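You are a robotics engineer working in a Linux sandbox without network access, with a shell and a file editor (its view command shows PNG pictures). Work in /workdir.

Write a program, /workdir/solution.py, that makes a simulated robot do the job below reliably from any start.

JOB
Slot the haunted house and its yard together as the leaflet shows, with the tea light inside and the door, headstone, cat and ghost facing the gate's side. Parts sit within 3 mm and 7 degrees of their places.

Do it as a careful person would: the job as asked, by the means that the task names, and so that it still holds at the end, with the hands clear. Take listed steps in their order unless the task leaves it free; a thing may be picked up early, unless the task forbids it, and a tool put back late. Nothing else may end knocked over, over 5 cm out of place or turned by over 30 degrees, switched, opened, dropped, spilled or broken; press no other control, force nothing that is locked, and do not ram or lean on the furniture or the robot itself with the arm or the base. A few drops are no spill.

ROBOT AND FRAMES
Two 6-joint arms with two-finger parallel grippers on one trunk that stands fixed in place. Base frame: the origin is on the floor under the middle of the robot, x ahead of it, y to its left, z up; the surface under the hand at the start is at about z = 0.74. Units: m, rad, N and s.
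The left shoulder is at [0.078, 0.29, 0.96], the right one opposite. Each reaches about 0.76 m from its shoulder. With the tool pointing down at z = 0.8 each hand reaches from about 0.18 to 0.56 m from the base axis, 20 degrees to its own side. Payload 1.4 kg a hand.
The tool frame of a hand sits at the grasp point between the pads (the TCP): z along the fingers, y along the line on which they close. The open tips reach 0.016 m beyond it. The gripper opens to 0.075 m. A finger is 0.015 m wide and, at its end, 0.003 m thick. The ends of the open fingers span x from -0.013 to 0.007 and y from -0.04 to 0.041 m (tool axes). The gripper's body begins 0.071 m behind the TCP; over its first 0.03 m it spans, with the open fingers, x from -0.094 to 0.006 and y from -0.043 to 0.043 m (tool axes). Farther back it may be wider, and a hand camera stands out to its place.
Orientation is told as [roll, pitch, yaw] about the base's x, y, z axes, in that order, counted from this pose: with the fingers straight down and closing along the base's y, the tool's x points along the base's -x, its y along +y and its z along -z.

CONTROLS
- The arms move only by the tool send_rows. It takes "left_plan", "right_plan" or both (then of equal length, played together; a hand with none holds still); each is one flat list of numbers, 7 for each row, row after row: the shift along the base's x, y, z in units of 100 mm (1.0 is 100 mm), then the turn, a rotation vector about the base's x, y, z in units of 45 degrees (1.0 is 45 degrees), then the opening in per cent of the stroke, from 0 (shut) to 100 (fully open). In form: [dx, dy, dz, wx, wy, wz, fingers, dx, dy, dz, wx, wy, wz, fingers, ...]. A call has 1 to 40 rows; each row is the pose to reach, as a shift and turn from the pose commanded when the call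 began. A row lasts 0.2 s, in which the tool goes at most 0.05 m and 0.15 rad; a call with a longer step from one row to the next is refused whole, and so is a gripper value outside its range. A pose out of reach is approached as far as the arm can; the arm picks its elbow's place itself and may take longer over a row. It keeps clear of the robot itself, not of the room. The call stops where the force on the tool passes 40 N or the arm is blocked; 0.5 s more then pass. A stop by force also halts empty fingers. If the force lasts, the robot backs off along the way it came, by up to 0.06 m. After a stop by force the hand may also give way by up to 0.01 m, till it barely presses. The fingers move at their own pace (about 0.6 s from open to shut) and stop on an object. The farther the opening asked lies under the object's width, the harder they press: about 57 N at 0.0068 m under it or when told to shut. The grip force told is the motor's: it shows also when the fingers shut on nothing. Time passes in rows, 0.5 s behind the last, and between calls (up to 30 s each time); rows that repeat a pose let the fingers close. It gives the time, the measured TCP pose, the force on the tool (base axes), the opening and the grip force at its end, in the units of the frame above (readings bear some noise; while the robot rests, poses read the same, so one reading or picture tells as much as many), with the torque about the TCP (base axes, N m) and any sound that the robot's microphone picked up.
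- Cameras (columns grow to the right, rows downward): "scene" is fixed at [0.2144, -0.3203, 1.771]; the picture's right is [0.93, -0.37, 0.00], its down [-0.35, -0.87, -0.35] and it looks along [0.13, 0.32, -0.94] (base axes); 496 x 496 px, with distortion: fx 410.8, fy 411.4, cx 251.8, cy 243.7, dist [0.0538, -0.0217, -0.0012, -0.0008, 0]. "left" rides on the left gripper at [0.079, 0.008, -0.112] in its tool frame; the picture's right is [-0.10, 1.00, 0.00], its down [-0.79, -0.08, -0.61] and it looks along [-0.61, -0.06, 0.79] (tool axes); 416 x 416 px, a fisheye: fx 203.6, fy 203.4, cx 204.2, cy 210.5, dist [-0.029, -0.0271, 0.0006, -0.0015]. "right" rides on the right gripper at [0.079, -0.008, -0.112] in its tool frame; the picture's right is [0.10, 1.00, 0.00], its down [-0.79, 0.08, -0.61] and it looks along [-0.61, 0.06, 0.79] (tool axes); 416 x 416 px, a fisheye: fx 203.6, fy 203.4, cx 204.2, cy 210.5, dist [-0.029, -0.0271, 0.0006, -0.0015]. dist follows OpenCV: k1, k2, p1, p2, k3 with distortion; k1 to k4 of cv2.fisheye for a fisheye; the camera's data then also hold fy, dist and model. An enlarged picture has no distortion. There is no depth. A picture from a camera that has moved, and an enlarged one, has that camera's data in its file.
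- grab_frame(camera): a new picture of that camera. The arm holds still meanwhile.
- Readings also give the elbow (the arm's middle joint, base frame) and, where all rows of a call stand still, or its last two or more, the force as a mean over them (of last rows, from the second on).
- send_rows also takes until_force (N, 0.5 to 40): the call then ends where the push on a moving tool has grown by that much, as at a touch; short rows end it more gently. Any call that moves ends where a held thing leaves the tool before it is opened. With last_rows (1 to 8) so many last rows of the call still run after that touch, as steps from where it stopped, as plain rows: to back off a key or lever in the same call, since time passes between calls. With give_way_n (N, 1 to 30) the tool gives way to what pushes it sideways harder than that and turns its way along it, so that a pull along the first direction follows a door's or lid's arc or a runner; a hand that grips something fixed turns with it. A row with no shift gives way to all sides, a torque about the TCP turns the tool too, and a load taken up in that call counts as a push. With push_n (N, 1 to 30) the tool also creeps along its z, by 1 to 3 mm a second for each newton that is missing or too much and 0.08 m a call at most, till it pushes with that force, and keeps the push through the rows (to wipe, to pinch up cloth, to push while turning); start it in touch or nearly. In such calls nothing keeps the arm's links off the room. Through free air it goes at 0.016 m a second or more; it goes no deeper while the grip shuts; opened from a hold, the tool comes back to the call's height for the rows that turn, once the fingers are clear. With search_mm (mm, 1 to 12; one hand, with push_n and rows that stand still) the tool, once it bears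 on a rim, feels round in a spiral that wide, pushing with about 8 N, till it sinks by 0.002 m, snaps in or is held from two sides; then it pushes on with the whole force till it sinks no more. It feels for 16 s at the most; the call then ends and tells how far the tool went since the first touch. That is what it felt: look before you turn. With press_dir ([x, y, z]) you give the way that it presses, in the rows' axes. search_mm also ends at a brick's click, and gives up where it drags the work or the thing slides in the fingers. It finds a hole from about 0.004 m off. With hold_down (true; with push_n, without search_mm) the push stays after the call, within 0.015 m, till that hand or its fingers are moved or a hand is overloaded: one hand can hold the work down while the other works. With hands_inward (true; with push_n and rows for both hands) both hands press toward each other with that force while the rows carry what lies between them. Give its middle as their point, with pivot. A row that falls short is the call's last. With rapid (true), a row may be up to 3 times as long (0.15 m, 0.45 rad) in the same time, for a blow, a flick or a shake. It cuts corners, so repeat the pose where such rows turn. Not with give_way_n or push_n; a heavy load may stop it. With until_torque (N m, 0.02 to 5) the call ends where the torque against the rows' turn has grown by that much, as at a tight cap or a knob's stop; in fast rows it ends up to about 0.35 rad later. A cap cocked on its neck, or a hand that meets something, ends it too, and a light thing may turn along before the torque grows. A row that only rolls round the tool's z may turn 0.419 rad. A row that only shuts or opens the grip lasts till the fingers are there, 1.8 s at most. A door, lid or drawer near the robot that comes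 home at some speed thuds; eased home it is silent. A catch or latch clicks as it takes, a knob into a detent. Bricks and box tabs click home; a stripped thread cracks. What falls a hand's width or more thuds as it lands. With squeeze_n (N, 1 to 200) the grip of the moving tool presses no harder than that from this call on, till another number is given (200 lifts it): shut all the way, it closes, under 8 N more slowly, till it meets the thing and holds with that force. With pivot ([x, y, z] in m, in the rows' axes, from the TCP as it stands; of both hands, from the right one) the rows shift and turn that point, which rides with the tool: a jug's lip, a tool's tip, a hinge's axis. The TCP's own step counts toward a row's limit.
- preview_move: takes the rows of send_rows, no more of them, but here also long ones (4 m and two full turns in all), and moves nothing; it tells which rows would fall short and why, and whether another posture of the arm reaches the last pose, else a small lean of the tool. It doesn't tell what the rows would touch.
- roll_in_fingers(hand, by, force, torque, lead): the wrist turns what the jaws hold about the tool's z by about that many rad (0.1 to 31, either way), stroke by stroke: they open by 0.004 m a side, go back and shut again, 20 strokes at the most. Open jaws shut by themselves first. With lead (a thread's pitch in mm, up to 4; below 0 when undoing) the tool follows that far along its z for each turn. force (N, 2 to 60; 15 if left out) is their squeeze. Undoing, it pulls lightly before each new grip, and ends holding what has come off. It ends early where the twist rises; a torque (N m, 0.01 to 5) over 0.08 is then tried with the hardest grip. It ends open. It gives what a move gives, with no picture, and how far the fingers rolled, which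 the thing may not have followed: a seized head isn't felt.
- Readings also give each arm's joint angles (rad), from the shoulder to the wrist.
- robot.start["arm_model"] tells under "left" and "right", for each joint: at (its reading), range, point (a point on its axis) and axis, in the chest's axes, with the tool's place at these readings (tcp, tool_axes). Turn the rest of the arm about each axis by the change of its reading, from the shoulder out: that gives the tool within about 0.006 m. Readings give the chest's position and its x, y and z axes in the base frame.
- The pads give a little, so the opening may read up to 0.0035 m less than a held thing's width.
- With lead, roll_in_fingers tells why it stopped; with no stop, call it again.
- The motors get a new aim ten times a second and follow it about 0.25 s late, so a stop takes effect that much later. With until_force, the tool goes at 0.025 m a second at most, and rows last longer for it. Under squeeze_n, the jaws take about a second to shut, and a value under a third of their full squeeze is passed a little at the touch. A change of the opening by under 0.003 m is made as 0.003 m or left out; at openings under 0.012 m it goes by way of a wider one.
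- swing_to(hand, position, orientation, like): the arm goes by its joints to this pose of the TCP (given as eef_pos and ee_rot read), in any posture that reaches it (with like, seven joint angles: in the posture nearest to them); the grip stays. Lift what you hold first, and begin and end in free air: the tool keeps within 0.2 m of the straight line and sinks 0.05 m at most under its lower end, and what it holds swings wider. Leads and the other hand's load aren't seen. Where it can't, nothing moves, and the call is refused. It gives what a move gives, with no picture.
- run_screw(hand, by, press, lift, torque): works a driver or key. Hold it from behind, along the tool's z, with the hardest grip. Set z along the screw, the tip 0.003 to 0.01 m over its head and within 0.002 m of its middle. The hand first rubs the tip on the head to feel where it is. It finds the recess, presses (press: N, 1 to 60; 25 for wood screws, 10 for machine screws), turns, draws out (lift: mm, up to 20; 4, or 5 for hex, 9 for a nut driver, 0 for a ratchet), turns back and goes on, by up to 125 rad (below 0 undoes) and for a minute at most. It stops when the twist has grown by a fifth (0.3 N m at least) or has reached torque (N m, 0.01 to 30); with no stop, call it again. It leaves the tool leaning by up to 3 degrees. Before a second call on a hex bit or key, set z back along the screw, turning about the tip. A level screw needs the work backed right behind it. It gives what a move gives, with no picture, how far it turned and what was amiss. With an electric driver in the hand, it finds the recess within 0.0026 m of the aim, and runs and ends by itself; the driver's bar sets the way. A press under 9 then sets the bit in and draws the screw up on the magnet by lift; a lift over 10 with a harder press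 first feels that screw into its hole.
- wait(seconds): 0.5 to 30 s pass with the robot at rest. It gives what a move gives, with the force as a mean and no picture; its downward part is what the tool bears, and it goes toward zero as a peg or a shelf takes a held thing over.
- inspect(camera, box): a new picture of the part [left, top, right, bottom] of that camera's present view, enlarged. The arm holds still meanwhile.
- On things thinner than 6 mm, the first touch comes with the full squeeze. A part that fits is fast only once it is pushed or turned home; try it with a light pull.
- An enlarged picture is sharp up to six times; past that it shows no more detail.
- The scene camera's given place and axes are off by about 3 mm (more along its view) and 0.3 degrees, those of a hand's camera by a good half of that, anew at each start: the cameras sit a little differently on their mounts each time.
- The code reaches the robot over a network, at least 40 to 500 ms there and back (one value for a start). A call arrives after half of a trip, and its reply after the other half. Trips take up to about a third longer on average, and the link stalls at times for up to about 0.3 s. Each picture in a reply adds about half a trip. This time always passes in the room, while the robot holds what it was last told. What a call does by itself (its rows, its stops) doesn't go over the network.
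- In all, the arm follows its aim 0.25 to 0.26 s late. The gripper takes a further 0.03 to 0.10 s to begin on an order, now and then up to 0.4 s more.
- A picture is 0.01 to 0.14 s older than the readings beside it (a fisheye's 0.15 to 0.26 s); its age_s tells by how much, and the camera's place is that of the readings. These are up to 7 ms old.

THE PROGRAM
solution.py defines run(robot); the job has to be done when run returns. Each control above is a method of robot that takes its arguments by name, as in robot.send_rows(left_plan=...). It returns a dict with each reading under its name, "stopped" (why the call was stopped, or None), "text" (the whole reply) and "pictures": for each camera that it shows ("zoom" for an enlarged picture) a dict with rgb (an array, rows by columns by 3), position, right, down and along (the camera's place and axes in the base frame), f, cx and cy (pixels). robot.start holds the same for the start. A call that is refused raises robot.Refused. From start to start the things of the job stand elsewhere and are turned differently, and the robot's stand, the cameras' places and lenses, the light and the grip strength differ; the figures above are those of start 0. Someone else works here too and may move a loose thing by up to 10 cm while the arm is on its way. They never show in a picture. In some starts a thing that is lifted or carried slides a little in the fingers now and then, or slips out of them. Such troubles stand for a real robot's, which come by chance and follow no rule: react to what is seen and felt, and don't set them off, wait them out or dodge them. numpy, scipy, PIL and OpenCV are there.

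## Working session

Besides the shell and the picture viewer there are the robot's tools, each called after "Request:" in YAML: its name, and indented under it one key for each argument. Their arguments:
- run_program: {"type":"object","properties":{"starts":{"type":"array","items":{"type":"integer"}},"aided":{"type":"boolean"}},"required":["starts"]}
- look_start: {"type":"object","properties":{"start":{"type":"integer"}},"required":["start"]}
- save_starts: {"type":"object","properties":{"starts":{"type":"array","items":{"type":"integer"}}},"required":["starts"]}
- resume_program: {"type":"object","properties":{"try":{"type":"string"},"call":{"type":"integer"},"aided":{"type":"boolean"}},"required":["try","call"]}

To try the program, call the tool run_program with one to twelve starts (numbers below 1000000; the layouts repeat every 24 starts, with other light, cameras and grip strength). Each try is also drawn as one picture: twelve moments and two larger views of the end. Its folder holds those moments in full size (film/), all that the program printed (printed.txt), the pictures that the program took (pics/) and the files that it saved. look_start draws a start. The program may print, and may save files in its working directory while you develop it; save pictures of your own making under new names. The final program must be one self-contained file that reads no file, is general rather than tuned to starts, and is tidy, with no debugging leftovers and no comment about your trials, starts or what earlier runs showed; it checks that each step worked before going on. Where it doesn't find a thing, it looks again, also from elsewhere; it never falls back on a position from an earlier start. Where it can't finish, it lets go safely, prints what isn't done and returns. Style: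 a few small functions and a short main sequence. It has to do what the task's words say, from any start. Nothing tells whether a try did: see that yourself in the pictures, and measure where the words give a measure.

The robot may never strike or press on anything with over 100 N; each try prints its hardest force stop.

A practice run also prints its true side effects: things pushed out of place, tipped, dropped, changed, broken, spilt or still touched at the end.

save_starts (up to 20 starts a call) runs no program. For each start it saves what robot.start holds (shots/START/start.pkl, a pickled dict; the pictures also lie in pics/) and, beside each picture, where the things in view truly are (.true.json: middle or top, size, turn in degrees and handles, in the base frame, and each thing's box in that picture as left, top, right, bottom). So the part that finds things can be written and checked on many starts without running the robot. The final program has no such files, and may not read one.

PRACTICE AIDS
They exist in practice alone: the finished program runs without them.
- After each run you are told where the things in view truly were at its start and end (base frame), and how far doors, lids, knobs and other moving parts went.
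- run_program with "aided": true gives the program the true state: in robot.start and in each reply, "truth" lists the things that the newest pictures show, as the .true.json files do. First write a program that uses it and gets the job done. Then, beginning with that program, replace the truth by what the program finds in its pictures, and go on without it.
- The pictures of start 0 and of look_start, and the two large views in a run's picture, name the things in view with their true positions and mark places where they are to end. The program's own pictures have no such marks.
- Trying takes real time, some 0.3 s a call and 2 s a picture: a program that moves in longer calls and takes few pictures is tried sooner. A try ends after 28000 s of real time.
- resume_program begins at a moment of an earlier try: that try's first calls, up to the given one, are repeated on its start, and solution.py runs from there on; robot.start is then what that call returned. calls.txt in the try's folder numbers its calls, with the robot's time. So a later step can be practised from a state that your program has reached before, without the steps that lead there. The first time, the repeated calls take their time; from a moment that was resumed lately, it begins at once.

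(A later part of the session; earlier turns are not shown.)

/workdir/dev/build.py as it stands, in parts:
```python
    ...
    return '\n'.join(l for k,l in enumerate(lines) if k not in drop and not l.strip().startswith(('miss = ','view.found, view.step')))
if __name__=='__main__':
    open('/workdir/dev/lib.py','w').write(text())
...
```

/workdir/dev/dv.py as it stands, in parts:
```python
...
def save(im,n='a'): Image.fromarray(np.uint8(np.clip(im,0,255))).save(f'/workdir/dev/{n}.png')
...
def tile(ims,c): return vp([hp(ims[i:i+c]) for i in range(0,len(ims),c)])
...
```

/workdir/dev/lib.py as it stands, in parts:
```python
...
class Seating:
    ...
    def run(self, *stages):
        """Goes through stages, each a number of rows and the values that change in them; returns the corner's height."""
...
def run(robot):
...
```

Request:
run_program:
  starts: [59,66,25,29,41,31,36,28,20,21,22,23]

```text
start 59: the program ran to its end; ended at 1797 s after 575 calls; force stops 0; side effects: none; picture: runs/027_start59/film.png
truly, at the start (base frame, m): door wall middle [0.518, 0.153, 0.802], turned -90.0 degrees; stone gable wall middle [0.518, 0.015, 0.802], turned -90.0 degrees; window wall middle [0.45, 0.153, 0.777], turned -90.0 degrees; window wall middle [0.392, 0.153, 0.777], turned -90.0 degrees; gabled roof middle [0.564, -0.389, 0.782], turned -101.0 degrees; square tower middle [0.624, -0.099, 0.758], turned 118.0 degrees; tower spire middle [0.37, -0.32, 0.779], turned -90.0 degrees; battery tea light middle [0.37, -0.4, 0.767], turned -90.0 degrees; tree trunk middle [0.502, -0.095, 0.798], turned -90.0 degrees; tree top middle [0.5, -0.18, 0.8], turned -90.0 degrees; picket fence middle [0.33, 0.153, 0.768], turned -90.0 degrees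; picket fence middle [0.282, 0.153, 0.768], turned -90.0 degrees; yard gate middle [0.235, 0.153, 0.775], turned -90.0 degrees; round headstone middle [0.25, 0.063, 0.77], turned -90.0 degrees; grave cross middle [0.31, 0.063, 0.773], turned -90.0 degrees; little ghost middle [0.43, 0.063, 0.773], turned -90.0 degrees
truly, at the end (base frame, m): door wall middle [0.348, -0.105, 0.807], turned -90.0 degrees; stone gable wall middle [0.408, -0.105, 0.807], turned -90.0 degrees; window wall middle [0.378, -0.067, 0.79], turned 0.0 degrees; window wall middle [0.378, -0.143, 0.79], turned 180.0 degrees; gabled roof middle [0.379, -0.105, 0.844], turned -90.0 degrees; square tower middle [0.384, -0.199, 0.808], turned -179.0 degrees; tower spire middle [0.385, -0.199, 0.888], turned -90.0 degrees; battery tea light middle [0.377, -0.104, 0.771], turned -30.0 degrees; tree trunk middle [0.381, -0.015, 0.802], turned -90.0 degrees; tree top middle [0.381, -0.015, 0.813], turned 180.0 degrees; picket fence middle [0.262, -0.033, 0.772], turned -90.0 degrees; picket fence middle [0.262, -0.177, 0.772], turned -90.0 degrees; yard gate middle [0.262, -0.105, 0.779], turned -90.0 degrees; round headstone middle [0.308, -0.012, 0.775], turned -90.0 degrees; grave cross middle [0.302, -0.057, 0.778], turned -90.0 degrees; little ghost middle [0.31, -0.221, 0.777], turned -90.0 degrees
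All parts are in place.

start 66: the program ran to its end; ended at 1633 s after 563 calls; force stops 0; side effects: none; picture: runs/027_start66/film.png
truly, at the start (base frame, m): door wall middle [0.518, 0.303, 0.802], turned -90.0 degrees; stone gable wall middle [0.518, 0.165, 0.802], turned -90.0 degrees; window wall middle [0.45, 0.303, 0.777], turned -90.0 degrees; window wall middle [0.392, 0.303, 0.777], turned -90.0 degrees; gabled roof middle [0.536, -0.161, 0.78], turned -41.0 degrees; square tower middle [0.621, 0.043, 0.758], turned -73.0 degrees; tower spire middle [0.365, -0.137, 0.779], turned -150.0 degrees; battery tea light middle [0.405, -0.256, 0.767], turned 6.0 degrees; tree trunk middle [0.502, 0.055, 0.798], turned -90.0 degrees; tree top middle [0.5, -0.03, 0.8], turned -90.0 degrees; picket fence middle [0.33, 0.303, 0.768], turned -90.0 degrees; picket fence middle [0.282, 0.303, 0.768], turned -90.0 degrees; yard gate middle [0.235, 0.303, 0.775], turned -90.0 degrees; round headstone middle [0.25, 0.213, 0.77], turned -90.0 degrees; grave cross middle [0.31, 0.213, 0.773], turned -90.0 degrees; little ghost middle [0.43, 0.213, 0.773], turned -90.0 degrees
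truly, at the end (base frame, m): door wall middle [0.348, 0.046, 0.807], turned -90.0 degrees; stone gable wall middle [0.408, 0.046, 0.807], turned -90.0 degrees; window wall middle [0.378, 0.084, 0.79], turned 0.0 degrees; window wall middle [0.378, 0.008, 0.79], turned 0.0 degrees; gabled roof middle [0.376, 0.046, 0.844], turned -90.0 degrees; square tower middle [0.384, -0.048, 0.808], turned -90.0 degrees; tower spire middle [0.385, -0.048, 0.888], turned -90.0 degrees; battery tea light middle [0.378, 0.046, 0.771], turned 156.0 degrees; tree trunk middle [0.382, 0.136, 0.802], turned -90.0 degrees; tree top middle [0.382, 0.137, 0.813], turned 0.0 degrees; picket fence middle [0.261, 0.118, 0.772], turned -90.0 degrees; picket fence middle [0.261, -0.026, 0.772], turned -90.0 degrees; yard gate middle [0.261, 0.046, 0.779], turned -90.0 degrees; round headstone middle [0.307, 0.138, 0.775], turned -90.0 degrees; grave cross middle [0.301, 0.094, 0.778], turned -90.0 degrees; little ghost middle [0.309, -0.07, 0.777], turned -90.0 degrees
orange pumpkin: the orange pumpkin can't be taken so
orange pumpkin: the orange pumpkin is not where it was
All parts are in place.

start 25: the program ran to its end; ended at 1651 s after 531 calls; force stops 0; side effects: none; picture: runs/027_start25/film.png
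truly, at the start (base frame, m): door wall middle [0.518, 0.153, 0.802], turned -90.0 degrees; stone gable wall middle [0.518, 0.015, 0.802], turned -90.0 degrees; window wall middle [0.45, 0.153, 0.777], turned -90.0 degrees; window wall middle [0.392, 0.153, 0.777], turned -90.0 degrees; gabled roof middle [0.496, -0.383, 0.784], turned -36.0 degrees; square tower middle [0.271, -0.289, 0.804], turned -148.0 degrees; tower spire middle [0.37, -0.32, 0.779], turned -90.0 degrees; battery tea light middle [0.375, -0.384, 0.767], turned -14.0 degrees; tree trunk middle [0.503, -0.095, 0.798], turned -90.0 degrees; tree top middle [0.5, -0.18, 0.8], turned -90.0 degrees; picket fence middle [0.33, 0.153, 0.768], turned -90.0 degrees; picket fence middle [0.282, 0.153, 0.768], turned -90.0 degrees; yard gate middle [0.235, 0.153, 0.775], turned -90.0 degrees; round headstone middle [0.25, 0.063, 0.77], turned -90.0 degrees; grave cross middle [0.31, 0.063, 0.773], turned -90.0 degrees; little ghost middle [0.43, 0.063, 0.773], turned -90.0 degrees
truly, at the end (base frame, m): door wall middle [0.348, -0.104, 0.807], turned -90.0 degrees; stone gable wall middle [0.408, -0.104, 0.807], turned -90.0 degrees; window wall middle [0.378, -0.066, 0.79], turned 0.0 degrees; window wall middle [0.378, -0.142, 0.79], turned -180.0 degrees; gabled roof middle [0.379, -0.104, 0.844], turned -90.0 degrees; square tower middle [0.384, -0.199, 0.808], turned -180.0 degrees; tower spire middle [0.385, -0.198, 0.888], turned -90.0 degrees; battery tea light middle [0.377, -0.104, 0.771], turned 76.0 degrees; tree trunk middle [0.382, -0.015, 0.802], turned -90.0 degrees; tree top middle [0.382, -0.015, 0.813], turned 180.0 degrees; picket fence middle [0.261, -0.033, 0.772], turned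 -90.0 degrees; picket fence middle [0.261, -0.177, 0.772], turned -90.0 degrees; yard gate middle [0.262, -0.105, 0.779], turned -90.0 degrees; round headstone middle [0.308, -0.012, 0.775], turned -90.0 degrees; grave cross middle [0.302, -0.056, 0.778], turned -90.0 degrees; little ghost middle [0.31, -0.221, 0.777], turned -90.0 degrees
All parts are in place.

start 29: the program ran to its end; ended at 1677 s after 619 calls; force stops 0; side effects: none; picture: runs/027_start29/film.png
truly, at the start (base frame, m): door wall middle [0.618, 0.253, 0.802], turned -90.0 degrees; stone gable wall middle [0.618, 0.115, 0.802], turned -90.0 degrees; window wall middle [0.55, 0.253, 0.777], turned -90.0 degrees; window wall middle [0.492, 0.253, 0.777], turned -90.0 degrees; gabled roof middle [0.646, -0.252, 0.784], turned -101.0 degrees; square tower middle [0.716, 0.019, 0.758], turned 13.0 degrees; tower spire middle [0.486, -0.226, 0.779], turned -54.0 degrees; battery tea light middle [0.47, -0.3, 0.767], turned -90.0 degrees; tree trunk middle [0.603, 0.005, 0.798], turned -90.0 degrees; tree top middle [0.6, -0.08, 0.8], turned -90.0 degrees; picket fence middle [0.43, 0.253, 0.768], turned -90.0 degrees; picket fence middle [0.382, 0.253, 0.768], turned -90.0 degrees; yard gate middle [0.335, 0.253, 0.775], turned -90.0 degrees; round headstone middle [0.35, 0.163, 0.77], turned -90.0 degrees; grave cross middle [0.41, 0.163, 0.773], turned -90.0 degrees; little ghost middle [0.53, 0.163, 0.773], turned -90.0 degrees
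truly, at the end (base frame, m): door wall middle [0.447, -0.004, 0.807], turned -90.0 degrees; stone gable wall middle [0.507, -0.005, 0.807], turned -90.0 degrees; window wall middle [0.477, 0.033, 0.79], turned 0.0 degrees; window wall middle [0.477, -0.043, 0.79], turned 0.0 degrees; gabled roof middle [0.477, -0.004, 0.844], turned -90.0 degrees; square tower middle [0.483, -0.099, 0.808], turned 90.0 degrees; tower spire middle [0.484, -0.098, 0.888], turned -90.0 degrees; battery tea light middle [0.476, -0.005, 0.771], turned 121.0 degrees; tree trunk middle [0.481, 0.086, 0.802], turned -90.0 degrees; tree top middle [0.481, 0.086, 0.813], turned 0.0 degrees; picket fence middle [0.361, 0.068, 0.772], turned -90.0 degrees; picket fence middle [0.36, -0.077, 0.772], turned -90.0 degrees; yard gate middle [0.36, -0.004, 0.779], turned -90.0 degrees; round headstone middle [0.406, 0.088, 0.775], turned -89.0 degrees; grave cross middle [0.401, 0.043, 0.778], turned -90.0 degrees; little ghost middle [0.408, -0.12, 0.777], turned -90.0 degrees
All parts are in place.

start 41: the program ran to its end; ended at 1512 s after 543 calls; force stops 0; side effects: none; picture: runs/027_start41/film.png
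truly, at the start (base frame, m): door wall middle [0.618, 0.303, 0.802], turned -90.0 degrees; stone gable wall middle [0.618, 0.165, 0.802], turned -90.0 degrees; window wall middle [0.55, 0.303, 0.777], turned -90.0 degrees; window wall middle [0.492, 0.303, 0.777], turned -90.0 degrees; gabled roof middle [0.549, -0.325, 0.78], turned 85.0 degrees; square tower middle [0.694, -0.085, 0.77], turned -96.0 degrees; tower spire middle [0.522, -0.15, 0.779], turned -172.0 degrees; battery tea light middle [0.462, -0.248, 0.767], turned -11.0 degrees; tree trunk middle [0.602, 0.055, 0.798], turned -90.0 degrees; tree top middle [0.6, -0.03, 0.8], turned -90.0 degrees; picket fence middle [0.43, 0.303, 0.768], turned -90.0 degrees; picket fence middle [0.382, 0.303, 0.768], turned -90.0 degrees; yard gate middle [0.335, 0.303, 0.775], turned -90.0 degrees; round headstone middle [0.35, 0.213, 0.77], turned -90.0 degrees; grave cross middle [0.41, 0.213, 0.773], turned -90.0 degrees; little ghost middle [0.53, 0.213, 0.773], turned -90.0 degrees
truly, at the end (base frame, m): door wall middle [0.447, 0.046, 0.807], turned -90.0 degrees; stone gable wall middle [0.507, 0.046, 0.807], turned -90.0 degrees; window wall middle [0.476, 0.084, 0.79], turned 180.0 degrees; window wall middle [0.476, 0.008, 0.79], turned -180.0 degrees; gabled roof middle [0.476, 0.046, 0.844], turned 90.0 degrees; square tower middle [0.484, -0.048, 0.808], turned 0.0 degrees; tower spire middle [0.485, -0.048, 0.888], turned 180.0 degrees; battery tea light middle [0.477, 0.046, 0.771], turned 49.0 degrees; tree trunk middle [0.481, 0.136, 0.802], turned -90.0 degrees; tree top middle [0.481, 0.137, 0.813], turned 0.0 degrees; picket fence middle [0.361, 0.118, 0.772], turned -90.0 degrees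; picket fence middle [0.361, -0.027, 0.772], turned -90.0 degrees; yard gate middle [0.361, 0.046, 0.779], turned -90.0 degrees; round headstone middle [0.407, 0.138, 0.775], turned -90.0 degrees; grave cross middle [0.401, 0.094, 0.778], turned -90.0 degrees; little ghost middle [0.409, -0.07, 0.777], turned -90.0 degrees
All parts are in place.

start 31: the program ran to its end; ended at 3283 s after 1280 calls; force stops 0; side effects: none; picture: runs/027_start31/film.png
truly, at the start (base frame, m): door wall middle [0.518, 0.253, 0.802], turned -90.0 degrees; stone gable wall middle [0.518, 0.115, 0.802], turned -90.0 degrees; window wall middle [0.45, 0.253, 0.777], turned -90.0 degrees; window wall middle [0.392, 0.253, 0.777], turned -90.0 degrees; gabled roof middle [0.48, -0.27, 0.784], turned -90.0 degrees; square tower middle [0.413, -0.431, 0.758], turned 101.0 degrees; tower spire middle [0.388, -0.195, 0.779], turned -19.0 degrees; battery tea light middle [0.37, -0.3, 0.767], turned -90.0 degrees; tree trunk middle [0.502, 0.005, 0.798], turned -90.0 degrees; tree top middle [0.5, -0.08, 0.8], turned -90.0 degrees; picket fence middle [0.33, 0.253, 0.768], turned -90.0 degrees; picket fence middle [0.282, 0.253, 0.768], turned -90.0 degrees; yard gate middle [0.235, 0.253, 0.775], turned -90.0 degrees; round headstone middle [0.25, 0.163, 0.77], turned -90.0 degrees; grave cross middle [0.31, 0.163, 0.773], turned -90.0 degrees; little ghost middle [0.43, 0.163, 0.773], turned -90.0 degrees
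truly, at the end (base frame, m): door wall middle [0.349, -0.004, 0.807], turned -90.0 degrees; stone gable wall middle [0.409, -0.004, 0.807], turned -90.0 degrees; window wall middle [0.379, 0.034, 0.79], turned 0.0 degrees; window wall middle [0.379, -0.042, 0.79], turned 0.0 degrees; gabled roof middle [0.379, -0.004, 0.844], turned -90.0 degrees; square tower middle [0.386, -0.099, 0.808], turned -179.0 degrees; tower spire middle [0.386, -0.099, 0.888], turned 0.0 degrees; battery tea light middle [0.379, -0.004, 0.771], turned -29.0 degrees; tree trunk middle [0.383, 0.085, 0.802], turned -90.0 degrees; tree top middle [0.383, 0.085, 0.813], turned 180.0 degrees; picket fence middle [0.33, 0.252, 0.768], turned -90.0 degrees; picket fence middle [0.263, -0.076, 0.772], turned -90.0 degrees; yard gate middle [0.263, -0.005, 0.779], turned -90.0 degrees; round headstone middle [0.309, 0.088, 0.775], turned -90.0 degrees; grave cross middle [0.303, 0.043, 0.778], turned -90.0 degrees; little ghost middle [0.311, -0.12, 0.777], turned -90.0 degrees
left fence: it is no longer held
Not in place: left fence

start 36: the program ran to its end; ended at 1529 s after 545 calls; force stops 0; side effects: none; picture: runs/027_start36/film.png
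truly, at the start (base frame, m): door wall middle [0.618, 0.253, 0.802], turned -90.0 degrees; stone gable wall middle [0.618, 0.115, 0.802], turned -90.0 degrees; window wall middle [0.55, 0.253, 0.777], turned -90.0 degrees; window wall middle [0.492, 0.253, 0.777], turned -90.0 degrees; gabled roof middle [0.469, -0.395, 0.78], turned 92.0 degrees; square tower middle [0.357, -0.268, 0.804], turned 167.0 degrees; tower spire middle [0.47, -0.22, 0.779], turned -90.0 degrees; battery tea light middle [0.46, -0.295, 0.767], turned -59.0 degrees; tree trunk middle [0.602, 0.005, 0.798], turned -90.0 degrees; tree top middle [0.6, -0.08, 0.8], turned -90.0 degrees; picket fence middle [0.43, 0.253, 0.768], turned -90.0 degrees; picket fence middle [0.382, 0.253, 0.768], turned -90.0 degrees; yard gate middle [0.335, 0.253, 0.775], turned -90.0 degrees; round headstone middle [0.35, 0.163, 0.77], turned -90.0 degrees; grave cross middle [0.41, 0.163, 0.773], turned -90.0 degrees; little ghost middle [0.53, 0.163, 0.773], turned -90.0 degrees
truly, at the end (base frame, m): door wall middle [0.447, -0.005, 0.807], turned -90.0 degrees; stone gable wall middle [0.507, -0.004, 0.807], turned -90.0 degrees; window wall middle [0.477, 0.034, 0.79], turned 0.0 degrees; window wall middle [0.478, -0.042, 0.79], turned 0.0 degrees; gabled roof middle [0.477, -0.005, 0.844], turned 90.0 degrees; square tower middle [0.484, -0.098, 0.808], turned -180.0 degrees; tower spire middle [0.485, -0.099, 0.888], turned -90.0 degrees; battery tea light middle [0.478, -0.005, 0.771], turned 91.0 degrees; tree trunk middle [0.481, 0.085, 0.802], turned -90.0 degrees; tree top middle [0.481, 0.085, 0.813], turned -179.0 degrees; picket fence middle [0.361, 0.068, 0.772], turned -90.0 degrees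; picket fence middle [0.361, -0.077, 0.772], turned -90.0 degrees; yard gate middle [0.361, -0.004, 0.779], turned -90.0 degrees; round headstone middle [0.407, 0.088, 0.775], turned -89.0 degrees; grave cross middle [0.401, 0.044, 0.778], turned -90.0 degrees; little ghost middle [0.409, -0.12, 0.777], turned -90.0 degrees
All parts are in place.

start 28: the program ran to its end; ended at 2332 s after 759 calls; force stops 0; side effects: none; picture: runs/027_start28/film.png
truly, at the start (base frame, m): door wall middle [0.568, 0.303, 0.802], turned -90.0 degrees; stone gable wall middle [0.568, 0.165, 0.802], turned -90.0 degrees; window wall middle [0.5, 0.303, 0.777], turned -90.0 degrees; window wall middle [0.442, 0.303, 0.777], turned -90.0 degrees; gabled roof middle [0.53, -0.22, 0.784], turned -90.0 degrees; square tower middle [0.365, -0.399, 0.758], turned 107.0 degrees; tower spire middle [0.433, -0.184, 0.779], turned 6.0 degrees; battery tea light middle [0.42, -0.25, 0.767], turned -90.0 degrees; tree trunk middle [0.552, 0.055, 0.798], turned -90.0 degrees; tree top middle [0.55, -0.03, 0.8], turned -90.0 degrees; picket fence middle [0.38, 0.303, 0.768], turned -90.0 degrees; picket fence middle [0.332, 0.303, 0.768], turned -90.0 degrees; yard gate middle [0.285, 0.303, 0.775], turned -90.0 degrees; round headstone middle [0.3, 0.213, 0.77], turned -90.0 degrees; grave cross middle [0.36, 0.213, 0.773], turned -90.0 degrees; little ghost middle [0.48, 0.213, 0.773], turned -90.0 degrees
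truly, at the end (base frame, m): door wall middle [0.397, 0.045, 0.807], turned -90.0 degrees; stone gable wall middle [0.457, 0.045, 0.807], turned -90.0 degrees; window wall middle [0.427, 0.083, 0.79], turned 0.0 degrees; window wall middle [0.428, 0.008, 0.79], turned 0.0 degrees; gabled roof middle [0.427, 0.045, 0.844], turned -90.0 degrees; square tower middle [0.434, -0.049, 0.808], turned 180.0 degrees; tower spire middle [0.435, -0.048, 0.888], turned 0.0 degrees; battery tea light middle [0.427, 0.046, 0.771], turned 121.0 degrees; tree trunk middle [0.431, 0.135, 0.802], turned -90.0 degrees; tree top middle [0.431, 0.135, 0.813], turned 180.0 degrees; picket fence middle [0.311, 0.117, 0.772], turned -90.0 degrees; picket fence middle [0.311, -0.027, 0.772], turned -90.0 degrees; yard gate middle [0.311, 0.045, 0.779], turned -90.0 degrees; round headstone middle [0.357, 0.137, 0.775], turned -90.0 degrees; grave cross middle [0.351, 0.093, 0.778], turned -90.0 degrees; little ghost middle [0.359, -0.071, 0.777], turned -90.0 degrees
All parts are in place.

start 20: the program ran to its end; ended at 1640 s after 435 calls; force stops 0; side effects: none; picture: runs/027_start20/film.png
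truly, at the start (base frame, m): door wall middle [0.518, 0.153, 0.802], turned -90.0 degrees; stone gable wall middle [0.518, 0.015, 0.802], turned -90.0 degrees; window wall middle [0.45, 0.153, 0.777], turned -90.0 degrees; window wall middle [0.392, 0.153, 0.777], turned -90.0 degrees; gabled roof middle [0.48, -0.37, 0.784], turned -90.0 degrees; square tower middle [0.641, -0.371, 0.758], turned -104.0 degrees; tower spire middle [0.379, -0.296, 0.779], turned 169.0 degrees; battery tea light middle [0.37, -0.4, 0.767], turned -90.0 degrees; tree trunk middle [0.502, -0.095, 0.798], turned -90.0 degrees; tree top middle [0.5, -0.18, 0.8], turned -90.0 degrees; picket fence middle [0.33, 0.153, 0.768], turned -90.0 degrees; picket fence middle [0.282, 0.153, 0.768], turned -90.0 degrees; yard gate middle [0.235, 0.153, 0.775], turned -90.0 degrees; round headstone middle [0.25, 0.063, 0.77], turned -90.0 degrees; grave cross middle [0.31, 0.063, 0.773], turned -90.0 degrees; little ghost middle [0.43, 0.063, 0.773], turned -90.0 degrees
truly, at the end (base frame, m): door wall middle [0.348, -0.104, 0.807], turned -90.0 degrees; stone gable wall middle [0.408, -0.104, 0.807], turned -90.0 degrees; window wall middle [0.378, -0.066, 0.79], turned 0.0 degrees; window wall middle [0.378, -0.143, 0.79], turned -180.0 degrees; gabled roof middle [0.378, -0.104, 0.844], turned -90.0 degrees; square tower middle [0.384, -0.199, 0.808], turned -90.0 degrees; tower spire middle [0.385, -0.199, 0.888], turned 180.0 degrees; battery tea light middle [0.378, -0.105, 0.771], turned 1.0 degrees; tree trunk middle [0.381, -0.015, 0.802], turned -90.0 degrees; tree top middle [0.381, -0.015, 0.813], turned 180.0 degrees; picket fence middle [0.33, 0.153, 0.768], turned -90.0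 degrees; picket fence middle [0.282, 0.153, 0.768], turned -90.0 degrees; yard gate middle [0.235, 0.153, 0.775], turned -90.0 degrees; round headstone middle [0.308, -0.012, 0.775], turned -90.0 degrees; grave cross middle [0.301, -0.056, 0.778], turned -90.0 degrees; little ghost middle [0.309, -0.221, 0.777], turned -90.0 degrees
Not in place: orange pumpkin, yellow pumpkin, gate, right fence, left fence

start 21: the program ran to its end; ended at 1432 s after 536 calls; force stops 0; side effects: none; picture: runs/027_start21/film.png
truly, at the start (base frame, m): door wall middle [0.568, 0.253, 0.802], turned -90.0 degrees; stone gable wall middle [0.568, 0.115, 0.802], turned -90.0 degrees; window wall middle [0.5, 0.253, 0.777], turned -90.0 degrees; window wall middle [0.442, 0.253, 0.777], turned -90.0 degrees; gabled roof middle [0.499, -0.335, 0.78], turned 99.0 degrees; square tower middle [0.647, -0.224, 0.796], turned -89.0 degrees; tower spire middle [0.42, -0.22, 0.779], turned -90.0 degrees; battery tea light middle [0.409, -0.306, 0.767], turned -169.0 degrees; tree trunk middle [0.552, 0.005, 0.798], turned -90.0 degrees; tree top middle [0.55, -0.08, 0.8], turned -90.0 degrees; picket fence middle [0.38, 0.253, 0.768], turned -90.0 degrees; picket fence middle [0.332, 0.253, 0.768], turned -90.0 degrees; yard gate middle [0.285, 0.253, 0.775], turned -90.0 degrees; round headstone middle [0.3, 0.163, 0.77], turned -90.0 degrees; grave cross middle [0.36, 0.163, 0.773], turned -90.0 degrees; little ghost middle [0.48, 0.163, 0.773], turned -90.0 degrees
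truly, at the end (base frame, m): door wall middle [0.398, -0.004, 0.807], turned -90.0 degrees; stone gable wall middle [0.458, -0.004, 0.807], turned -90.0 degrees; window wall middle [0.428, 0.033, 0.79], turned 0.0 degrees; window wall middle [0.428, -0.042, 0.79], turned 0.0 degrees; gabled roof middle [0.428, -0.004, 0.844], turned 90.0 degrees; square tower middle [0.435, -0.098, 0.808], turned -90.0 degrees; tower spire middle [0.435, -0.099, 0.888], turned -90.0 degrees; battery tea light middle [0.428, -0.004, 0.771], turned -140.0 degrees; tree trunk middle [0.431, 0.085, 0.802], turned -90.0 degrees; tree top middle [0.431, 0.085, 0.813], turned 180.0 degrees; picket fence middle [0.311, 0.068, 0.772], turned -90.0 degrees; picket fence middle [0.312, -0.077, 0.772], turned -90.0 degrees; yard gate middle [0.312, -0.004, 0.779], turned -90.0 degrees; round headstone middle [0.357, 0.088, 0.775], turned -90.0 degrees; grave cross middle [0.352, 0.043, 0.778], turned -90.0 degrees; little ghost middle [0.36, -0.12, 0.777], turned -90.0 degrees
All parts are in place.

start 22: the program ran to its end; ended at 1786 s after 582 calls; force stops 0; side effects: none; picture: runs/027_start22/film.png
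truly, at the start (base frame, m): door wall middle [0.618, 0.203, 0.802], turned -90.0 degrees; stone gable wall middle [0.618, 0.065, 0.802], turned -90.0 degrees; window wall middle [0.55, 0.203, 0.777], turned -90.0 degrees; window wall middle [0.492, 0.203, 0.777], turned -90.0 degrees; gabled roof middle [0.644, -0.338, 0.78], turned -144.0 degrees; square tower middle [0.426, -0.469, 0.796], turned -147.0 degrees; tower spire middle [0.465, -0.231, 0.779], turned 89.0 degrees; battery tea light middle [0.483, -0.344, 0.767], turned -89.0 degrees; tree trunk middle [0.603, -0.045, 0.798], turned -90.0 degrees; tree top middle [0.6, -0.13, 0.8], turned -90.0 degrees; picket fence middle [0.43, 0.203, 0.768], turned -90.0 degrees; picket fence middle [0.382, 0.203, 0.768], turned -90.0 degrees; yard gate middle [0.335, 0.203, 0.775], turned -90.0 degrees; round headstone middle [0.35, 0.113, 0.77], turned -90.0 degrees; grave cross middle [0.41, 0.113, 0.773], turned -90.0 degrees; little ghost middle [0.53, 0.113, 0.773], turned -90.0 degrees
truly, at the end (base frame, m): door wall middle [0.448, -0.054, 0.807], turned -90.0 degrees; stone gable wall middle [0.508, -0.055, 0.807], turned -90.0 degrees; window wall middle [0.478, -0.017, 0.79], turned 0.0 degrees; window wall middle [0.478, -0.092, 0.79], turned 0.0 degrees; gabled roof middle [0.477, -0.054, 0.844], turned -90.0 degrees; square tower middle [0.485, -0.148, 0.808], turned -90.0 degrees; tower spire middle [0.484, -0.148, 0.888], turned 90.0 degrees; battery tea light middle [0.477, -0.055, 0.771], turned -149.0 degrees; tree trunk middle [0.482, 0.035, 0.802], turned -91.0 degrees; tree top middle [0.482, 0.035, 0.813], turned 180.0 degrees; picket fence middle [0.362, 0.017, 0.772], turned -90.0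 degrees; picket fence middle [0.362, -0.127, 0.772], turned -90.0 degrees; yard gate middle [0.362, -0.055, 0.779], turned -90.0 degrees; round headstone middle [0.408, 0.038, 0.775], turned -90.0 degrees; grave cross middle [0.402, -0.006, 0.778], turned -90.0 degrees; little ghost middle [0.409, -0.17, 0.777], turned -90.0 degrees
orange pumpkin: the orange pumpkin is not where it was
All parts are in place.

start 23: the program ran to its end; ended at 1754 s after 621 calls; force stops 0; side effects: none; picture: runs/027_start23/film.png
truly, at the start (base frame, m): door wall middle [0.618, 0.303, 0.802], turned -90.0 degrees; stone gable wall middle [0.618, 0.165, 0.802], turned -90.0 degrees; window wall middle [0.55, 0.303, 0.777], turned -90.0 degrees; window wall middle [0.492, 0.303, 0.777], turned -90.0 degrees; gabled roof middle [0.623, -0.195, 0.78], turned 5.0 degrees; square tower middle [0.314, -0.142, 0.804], turned -143.0 degrees; tower spire middle [0.503, -0.155, 0.779], turned 115.0 degrees; battery tea light middle [0.506, -0.257, 0.767], turned -153.0 degrees; tree trunk middle [0.602, 0.055, 0.798], turned -90.0 degrees; tree top middle [0.6, -0.03, 0.8], turned -90.0 degrees; picket fence middle [0.43, 0.303, 0.768], turned -90.0 degrees; picket fence middle [0.382, 0.303, 0.768], turned -90.0 degrees; yard gate middle [0.335, 0.303, 0.775], turned -90.0 degrees; round headstone middle [0.35, 0.213, 0.77], turned -90.0 degrees; grave cross middle [0.41, 0.213, 0.773], turned -90.0 degrees; little ghost middle [0.53, 0.213, 0.773], turned -90.0 degrees
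truly, at the end (base frame, m): door wall middle [0.447, 0.046, 0.807], turned -90.0 degrees; stone gable wall middle [0.507, 0.046, 0.807], turned -90.0 degrees; window wall middle [0.477, 0.084, 0.79], turned 0.0 degrees; window wall middle [0.476, 0.008, 0.79], turned 180.0 degrees; gabled roof middle [0.476, 0.046, 0.844], turned 90.0 degrees; square tower middle [0.484, -0.048, 0.808], turned -179.0 degrees; tower spire middle [0.484, -0.049, 0.888], turned 90.0 degrees; battery tea light middle [0.477, 0.046, 0.771], turned -124.0 degrees; tree trunk middle [0.481, 0.136, 0.802], turned -90.0 degrees; tree top middle [0.48, 0.136, 0.813], turned 0.0 degrees; picket fence middle [0.361, 0.117, 0.772], turned -90.0 degrees; picket fence middle [0.361, -0.027, 0.772], turned -90.0 degrees; yard gate middle [0.361, 0.045, 0.779], turned -90.0 degrees; round headstone middle [0.407, 0.138, 0.775], turned -90.0 degrees; grave cross middle [0.401, 0.093, 0.778], turned -90.0 degrees; little ghost middle [0.409, -0.07, 0.777], turned -90.0 degrees
yellow pumpkin: the yellow pumpkin doesn't keep its place
All parts are in place.
```

```bash
cd /workdir/runs; ls 027_start20 027_start20/film; ls 027_start20/pics | grep png | wc -l; ls 027_start31/pics | grep png | wc -l; ls 027_start31/pics | grep png | sed -n '120,140p' | tr '\n' ' '; tail -5 027_start31/calls.txt | cut -c1-200
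```

```text
027_start20:
calls.txt
film
film.png
pics
printed.txt
solution.py

027_start20/film:
00_0s.png
01_33s.png
02_72s.png
03_174s.png
04_261s.png
05_361s.png
06_473s.png
07_614s.png
08_815s.png
09_1089s.png
10_1359s.png
11_1640s.png
112
570
1117_zoom.png 1118_zoom.png 1119_zoom.png 1121_zoom.png 1122_zoom.png 1123_zoom.png 1124_zoom.png 1125_zoom.png 1126_zoom.png 1132_zoom.png 1133_zoom.png 1134_zoom.png 1135_zoom.png 1136_zoom.png 1137_zoom.png 1141_zoom.png 1142_zoom.png 1143_zoom.png 1144_zoom.png 1145_zoom.png 1146_zoom.png 1276 3272.3 s inspect
1277 3273.3 s inspect
1278 3278.3 s send_rows
1279 3279.6 s send_rows
1280 3282.3 s send_rows
```

View /workdir/runs/027_start20/film.png

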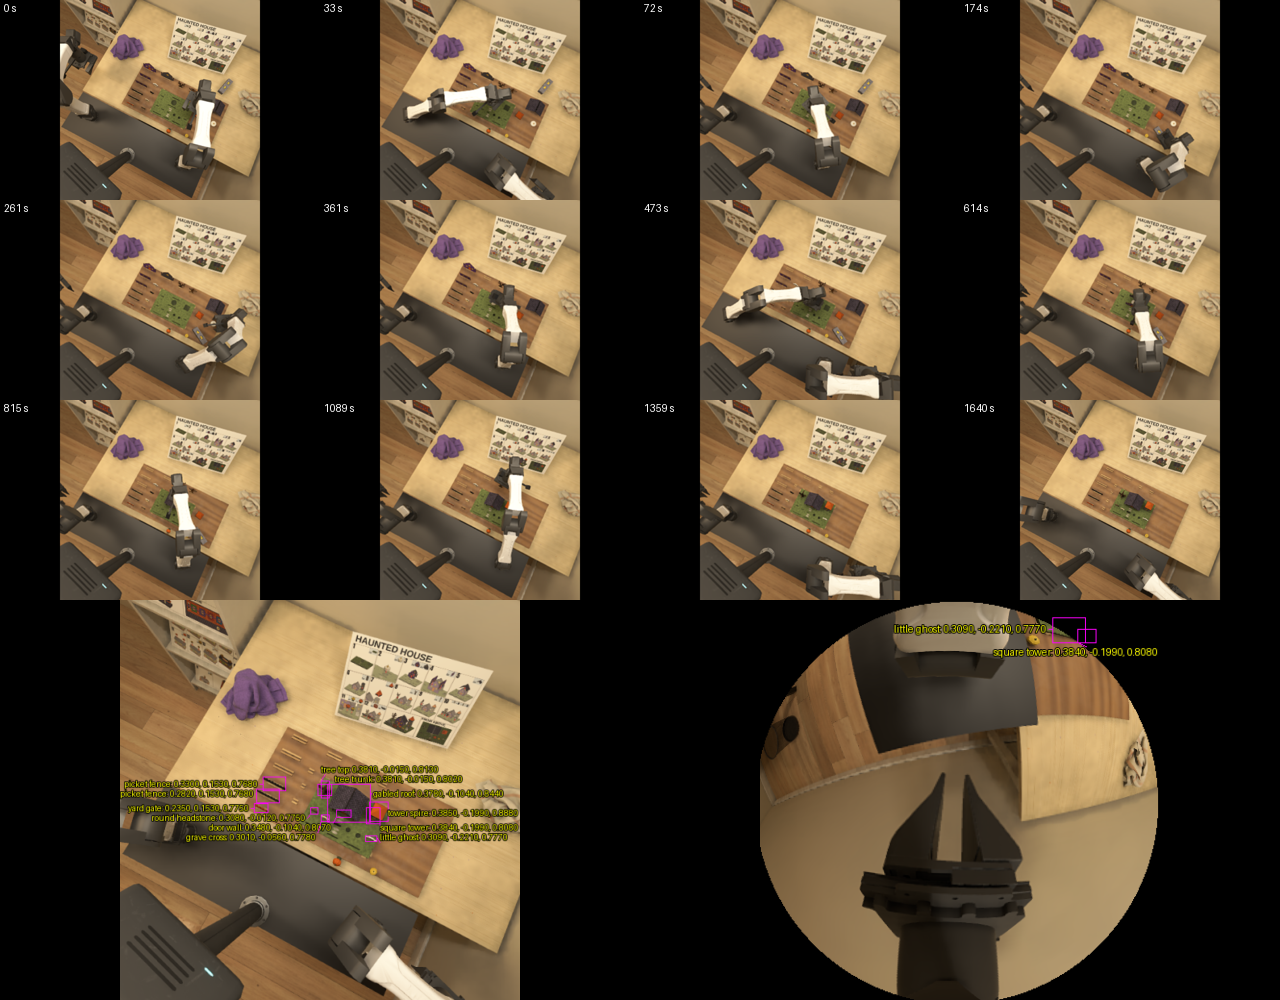

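View /workdir/runs/027_start31/film.png

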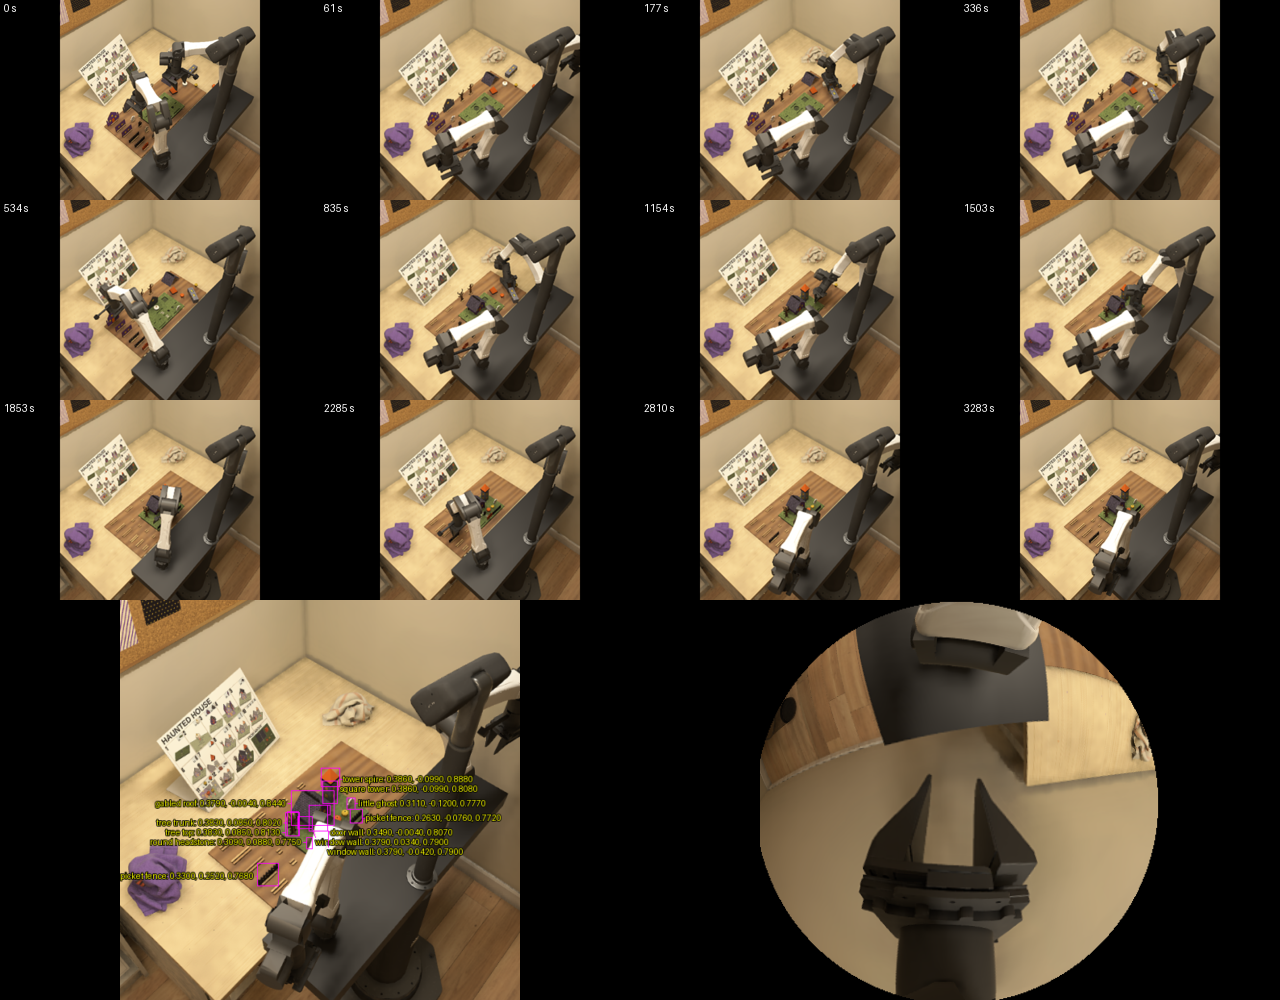

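```bash
cd /workdir/runs; awk '{print $1,$2,$4}' 027_start31/calls.txt | awk '$2>1640 && $2<2500 && $3=="inspect"{printf "%s@%d ",$1,$2}'; echo; cat > /workdir/dev/pv.py <<'E'
import sys;from dv import *
d='/workdir/runs/'+sys.argv[1].replace('_','_start');ims=[];n=len(sys.argv)-2;c=4 if n>9 else 3 if n>4 else 2
for k in sys.argv[2:]:
    im=np.array(Image.open(glob.glob(f'{d}/pics/{int(k):03d}_zoom.png')[0]).convert('RGB').resize((1240//c,)*2));cv2.putText(im,k,(4,14),0,.5,(255,255,255),1);ims.append(im)
save(tile(ims,c))
E
awk '{print $1,$2,$4}' 027_start20/calls.txt | awk '$3=="inspect" && ($2<330|| $2>1000){printf "%s@%d ",$1,$2}'; cat 027_start20/pics/$(ls 027_start20/pics | grep json | sed -n 5p)
```

```text
525@1646 528@1651 530@1659 538@1686 540@1690 551@1725 554@1733 563@1761 566@1769 577@1804 580@1812 591@1847 594@1853 596@1857 607@1892 610@1900 619@1928 622@1937 633@1971 636@1979 646@2011 649@2024 651@2028 661@2059 664@2067 673@2096 676@2103 686@2135 689@2142 699@2174 702@2180 704@2184 713@2213 716@2220 725@2249 728@2256 739@2291 742@2298 752@2330 755@2336 763@2361 764@2361 765@2362 766@2363 767@2363 768@2364 771@2374 772@2375 773@2376 774@2377 775@2378 776@2379 778@2385 779@2385 780@2386 781@2387 782@2388 783@2389 785@2396 786@2397 787@2398 788@2398 789@2399 790@2400 792@2405 793@2406 794@2407 795@2408 796@2409 797@2410 799@2417 800@2418 801@2419 802@2420 803@2420 804@2421 806@2428 807@2429 808@2430 809@2431 810@2432 811@2433 817@2457 818@2458 819@2459 820@2459 821@2460 822@2460 826@2473 827@2474 828@2474 829@2475 830@2475 831@2476 834@2486 835@2487 836@2488 837@2489 838@2490 839@2490 841@2497 842@2497 843@2498 844@2499 
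3@13 4@13 7@16 8@16 9@17 10@18 11@19 12@20 13@21 17@35 19@40 21@45 26@66 28@71 30@75 32@82 33@82 34@82 36@119 37@119 39@149 41@153 47@175 53@208 54@208 56@245 57@245 59@253 61@257 67@277 69@280 76@299 79@303 270@1001 271@1002 273@1007 275@1012 280@1028 282@1031 288@1046 291@1052 293@1089 300@1111 302@1115 308@1131 315@1149 318@1154 320@1190 328@1212 330@1216 338@1234 341@1239 343@1274 350@1293 352@1297 359@1316 362@1320 367@1371 374@1391 376@1394 384@1417 387@1421 393@1478 400@1496 402@1499 408@1515 411@1519 413@1554 420@1571 422@1574 428@1590 431@1594 {"position": [0.1737, -0.1164, 1.9181], "right": [0.4515, -0.8923, 0.0], "down": [-0.8769, -0.4438, -0.1846], "along": [0.1647, 0.0834, -0.9828], "f": 871.9, "cx": 231.1, "cy": 230.9, "age_s": 0.091}
```

```bash
cd /workdir/dev; python3 pv.py 027_31 525 528 530 538 540 551 591 594 596 646 649 651; cp a.png b.png; python3 pv.py 027_20 4 8 9 10 11 12 13 32 33 34 36 37
```

```text
Traceback (most recent call last):
  File "/workdir/dev/pv.py", line 4, in <module>
    im=np.array(Image.open(glob.glob(f'{d}/pics/{int(k):03d}_zoom.png')[0]).convert('RGB').resize((1240//c,)*2));cv2.putText(im,k,(4,14),0,.5,(255,255,255),1);ims.append(im)
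                           ~~~~~~~~~~~~~~~~~~~~~~~~~~~~~~~~~~~~~~~~~~~~^^^
IndexError: list index out of range
Traceback (most recent call last):
  File "/workdir/dev/pv.py", line 4, in <module>
    im=np.array(Image.open(glob.glob(f'{d}/pics/{int(k):03d}_zoom.png')[0]).convert('RGB').resize((1240//c,)*2));cv2.putText(im,k,(4,14),0,.5,(255,255,255),1);ims.append(im)
                           ~~~~~~~~~~~~~~~~~~~~~~~~~~~~~~~~~~~~~~~~~~~~^^^
IndexError: list index out of range
```

View /workdir/dev/b.png

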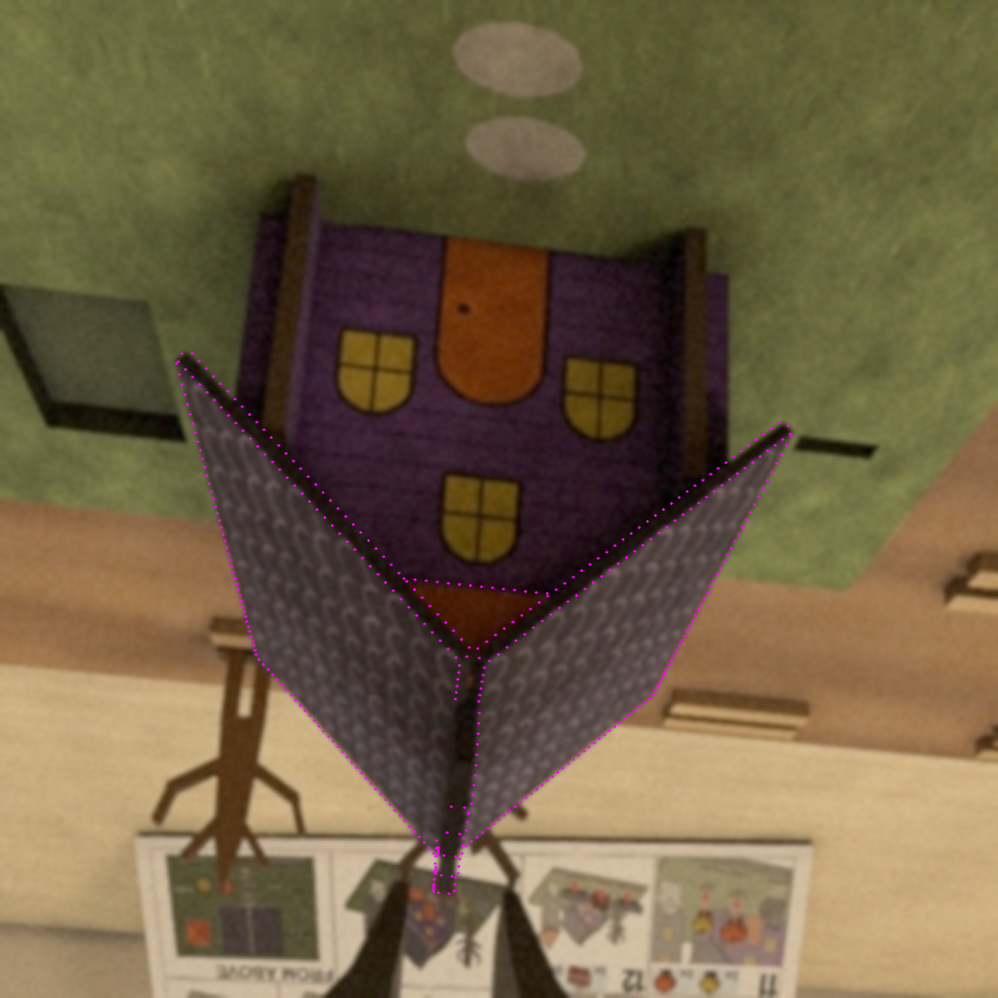

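View /workdir/dev/a.png

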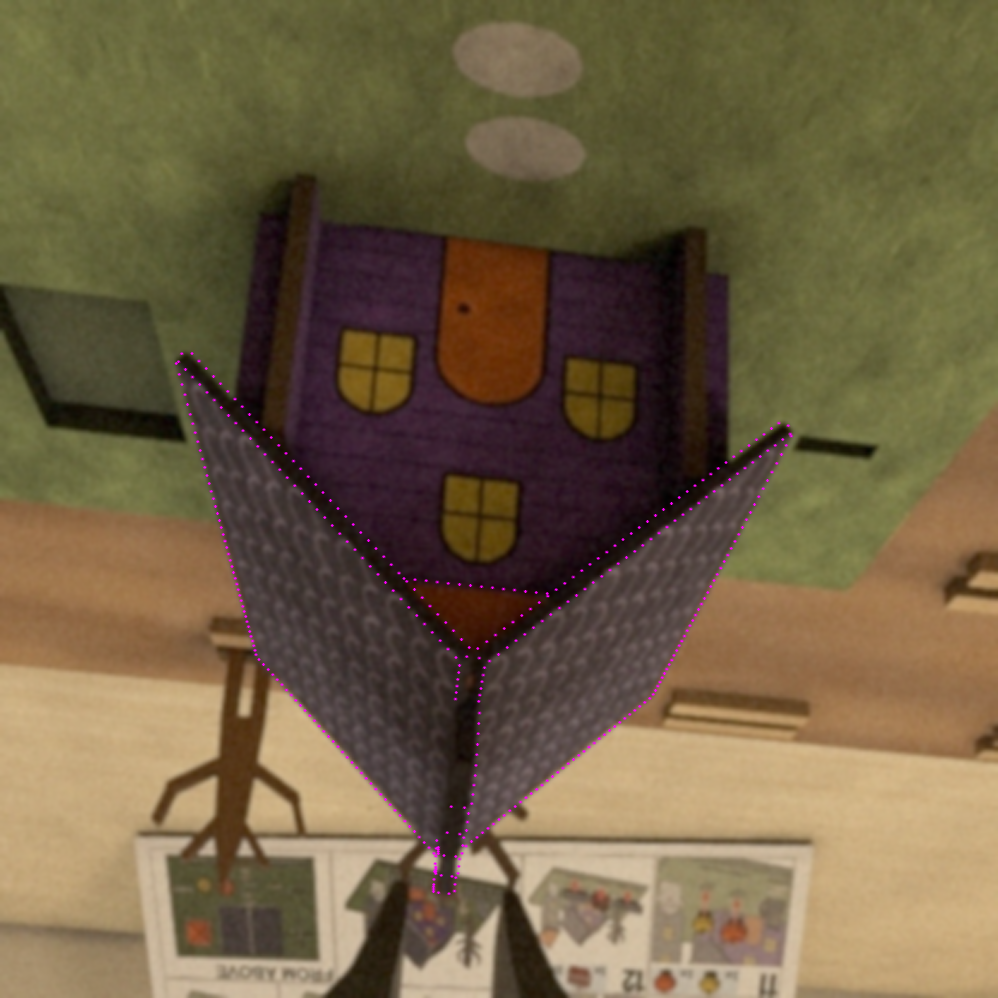

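```bash
cd /workdir/dev; ls ../runs/027_start20/pics | grep png | head -14 | tr '\n' ' '; sed -i "s#glob.glob(f'{d}/pics/{int(k):03d}_zoom.png')\[0\]#min(glob.glob(d+'/pics/*_zoom.png'),key=lambda f:abs(int(f.split('/')[-1].split('_')[0])-int(k)+.6))#" pv.py; python3 pv.py 027_31 525 528 530 538 540 551 591 594 596 646 649 651 && cp a.png b.png && python3 pv.py 027_20 4 8 9 10 11 12 13 32 33 34 36 37
```

```text
000_left.png 000_right.png 000_scene.png 005_zoom.png 006_zoom.png 009_zoom.png 010_zoom.png 011_zoom.png 012_zoom.png 014_zoom.png 015_zoom.png 016_zoom.png 021_zoom.png 024_zoom.png 
```

```bash
cd /workdir/dev; cat > pv.py <<'E'
import sys;from dv import *
def zooms(run):
    d='/workdir/runs/'+run.replace('_','_start')
    calls=[int(l.split()[0]) for l in open(d+'/calls.txt') if 'inspect' in l]
    fs=sorted(glob.glob(d+'/pics/*_zoom.png'),key=lambda f:int(f.split('/')[-1].split('_')[0]))
    return dict(zip(calls,fs))
if __name__=='__main__':
    Zs=zooms(sys.argv[1]);ims=[];n=len(sys.argv)-2;c=4 if n>9 else 3 if n>4 else 2
    for k in sys.argv[2:]:
        im=np.array(Image.open(Zs[int(k)]).convert('RGB').resize((1240//c,)*2));cv2.putText(im,k,(4,14),0,.5,(255,255,255),1);ims.append(im)
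    save(tile(ims,c))
E
python3 pv.py 027_31 525 528 530 538 540 551 591 594 596 646 649 651 && cp a.png b.png && python3 pv.py 027_20 4 8 9 10 11 12 13 32 33 34 36 37
```

```text
(no output)
```

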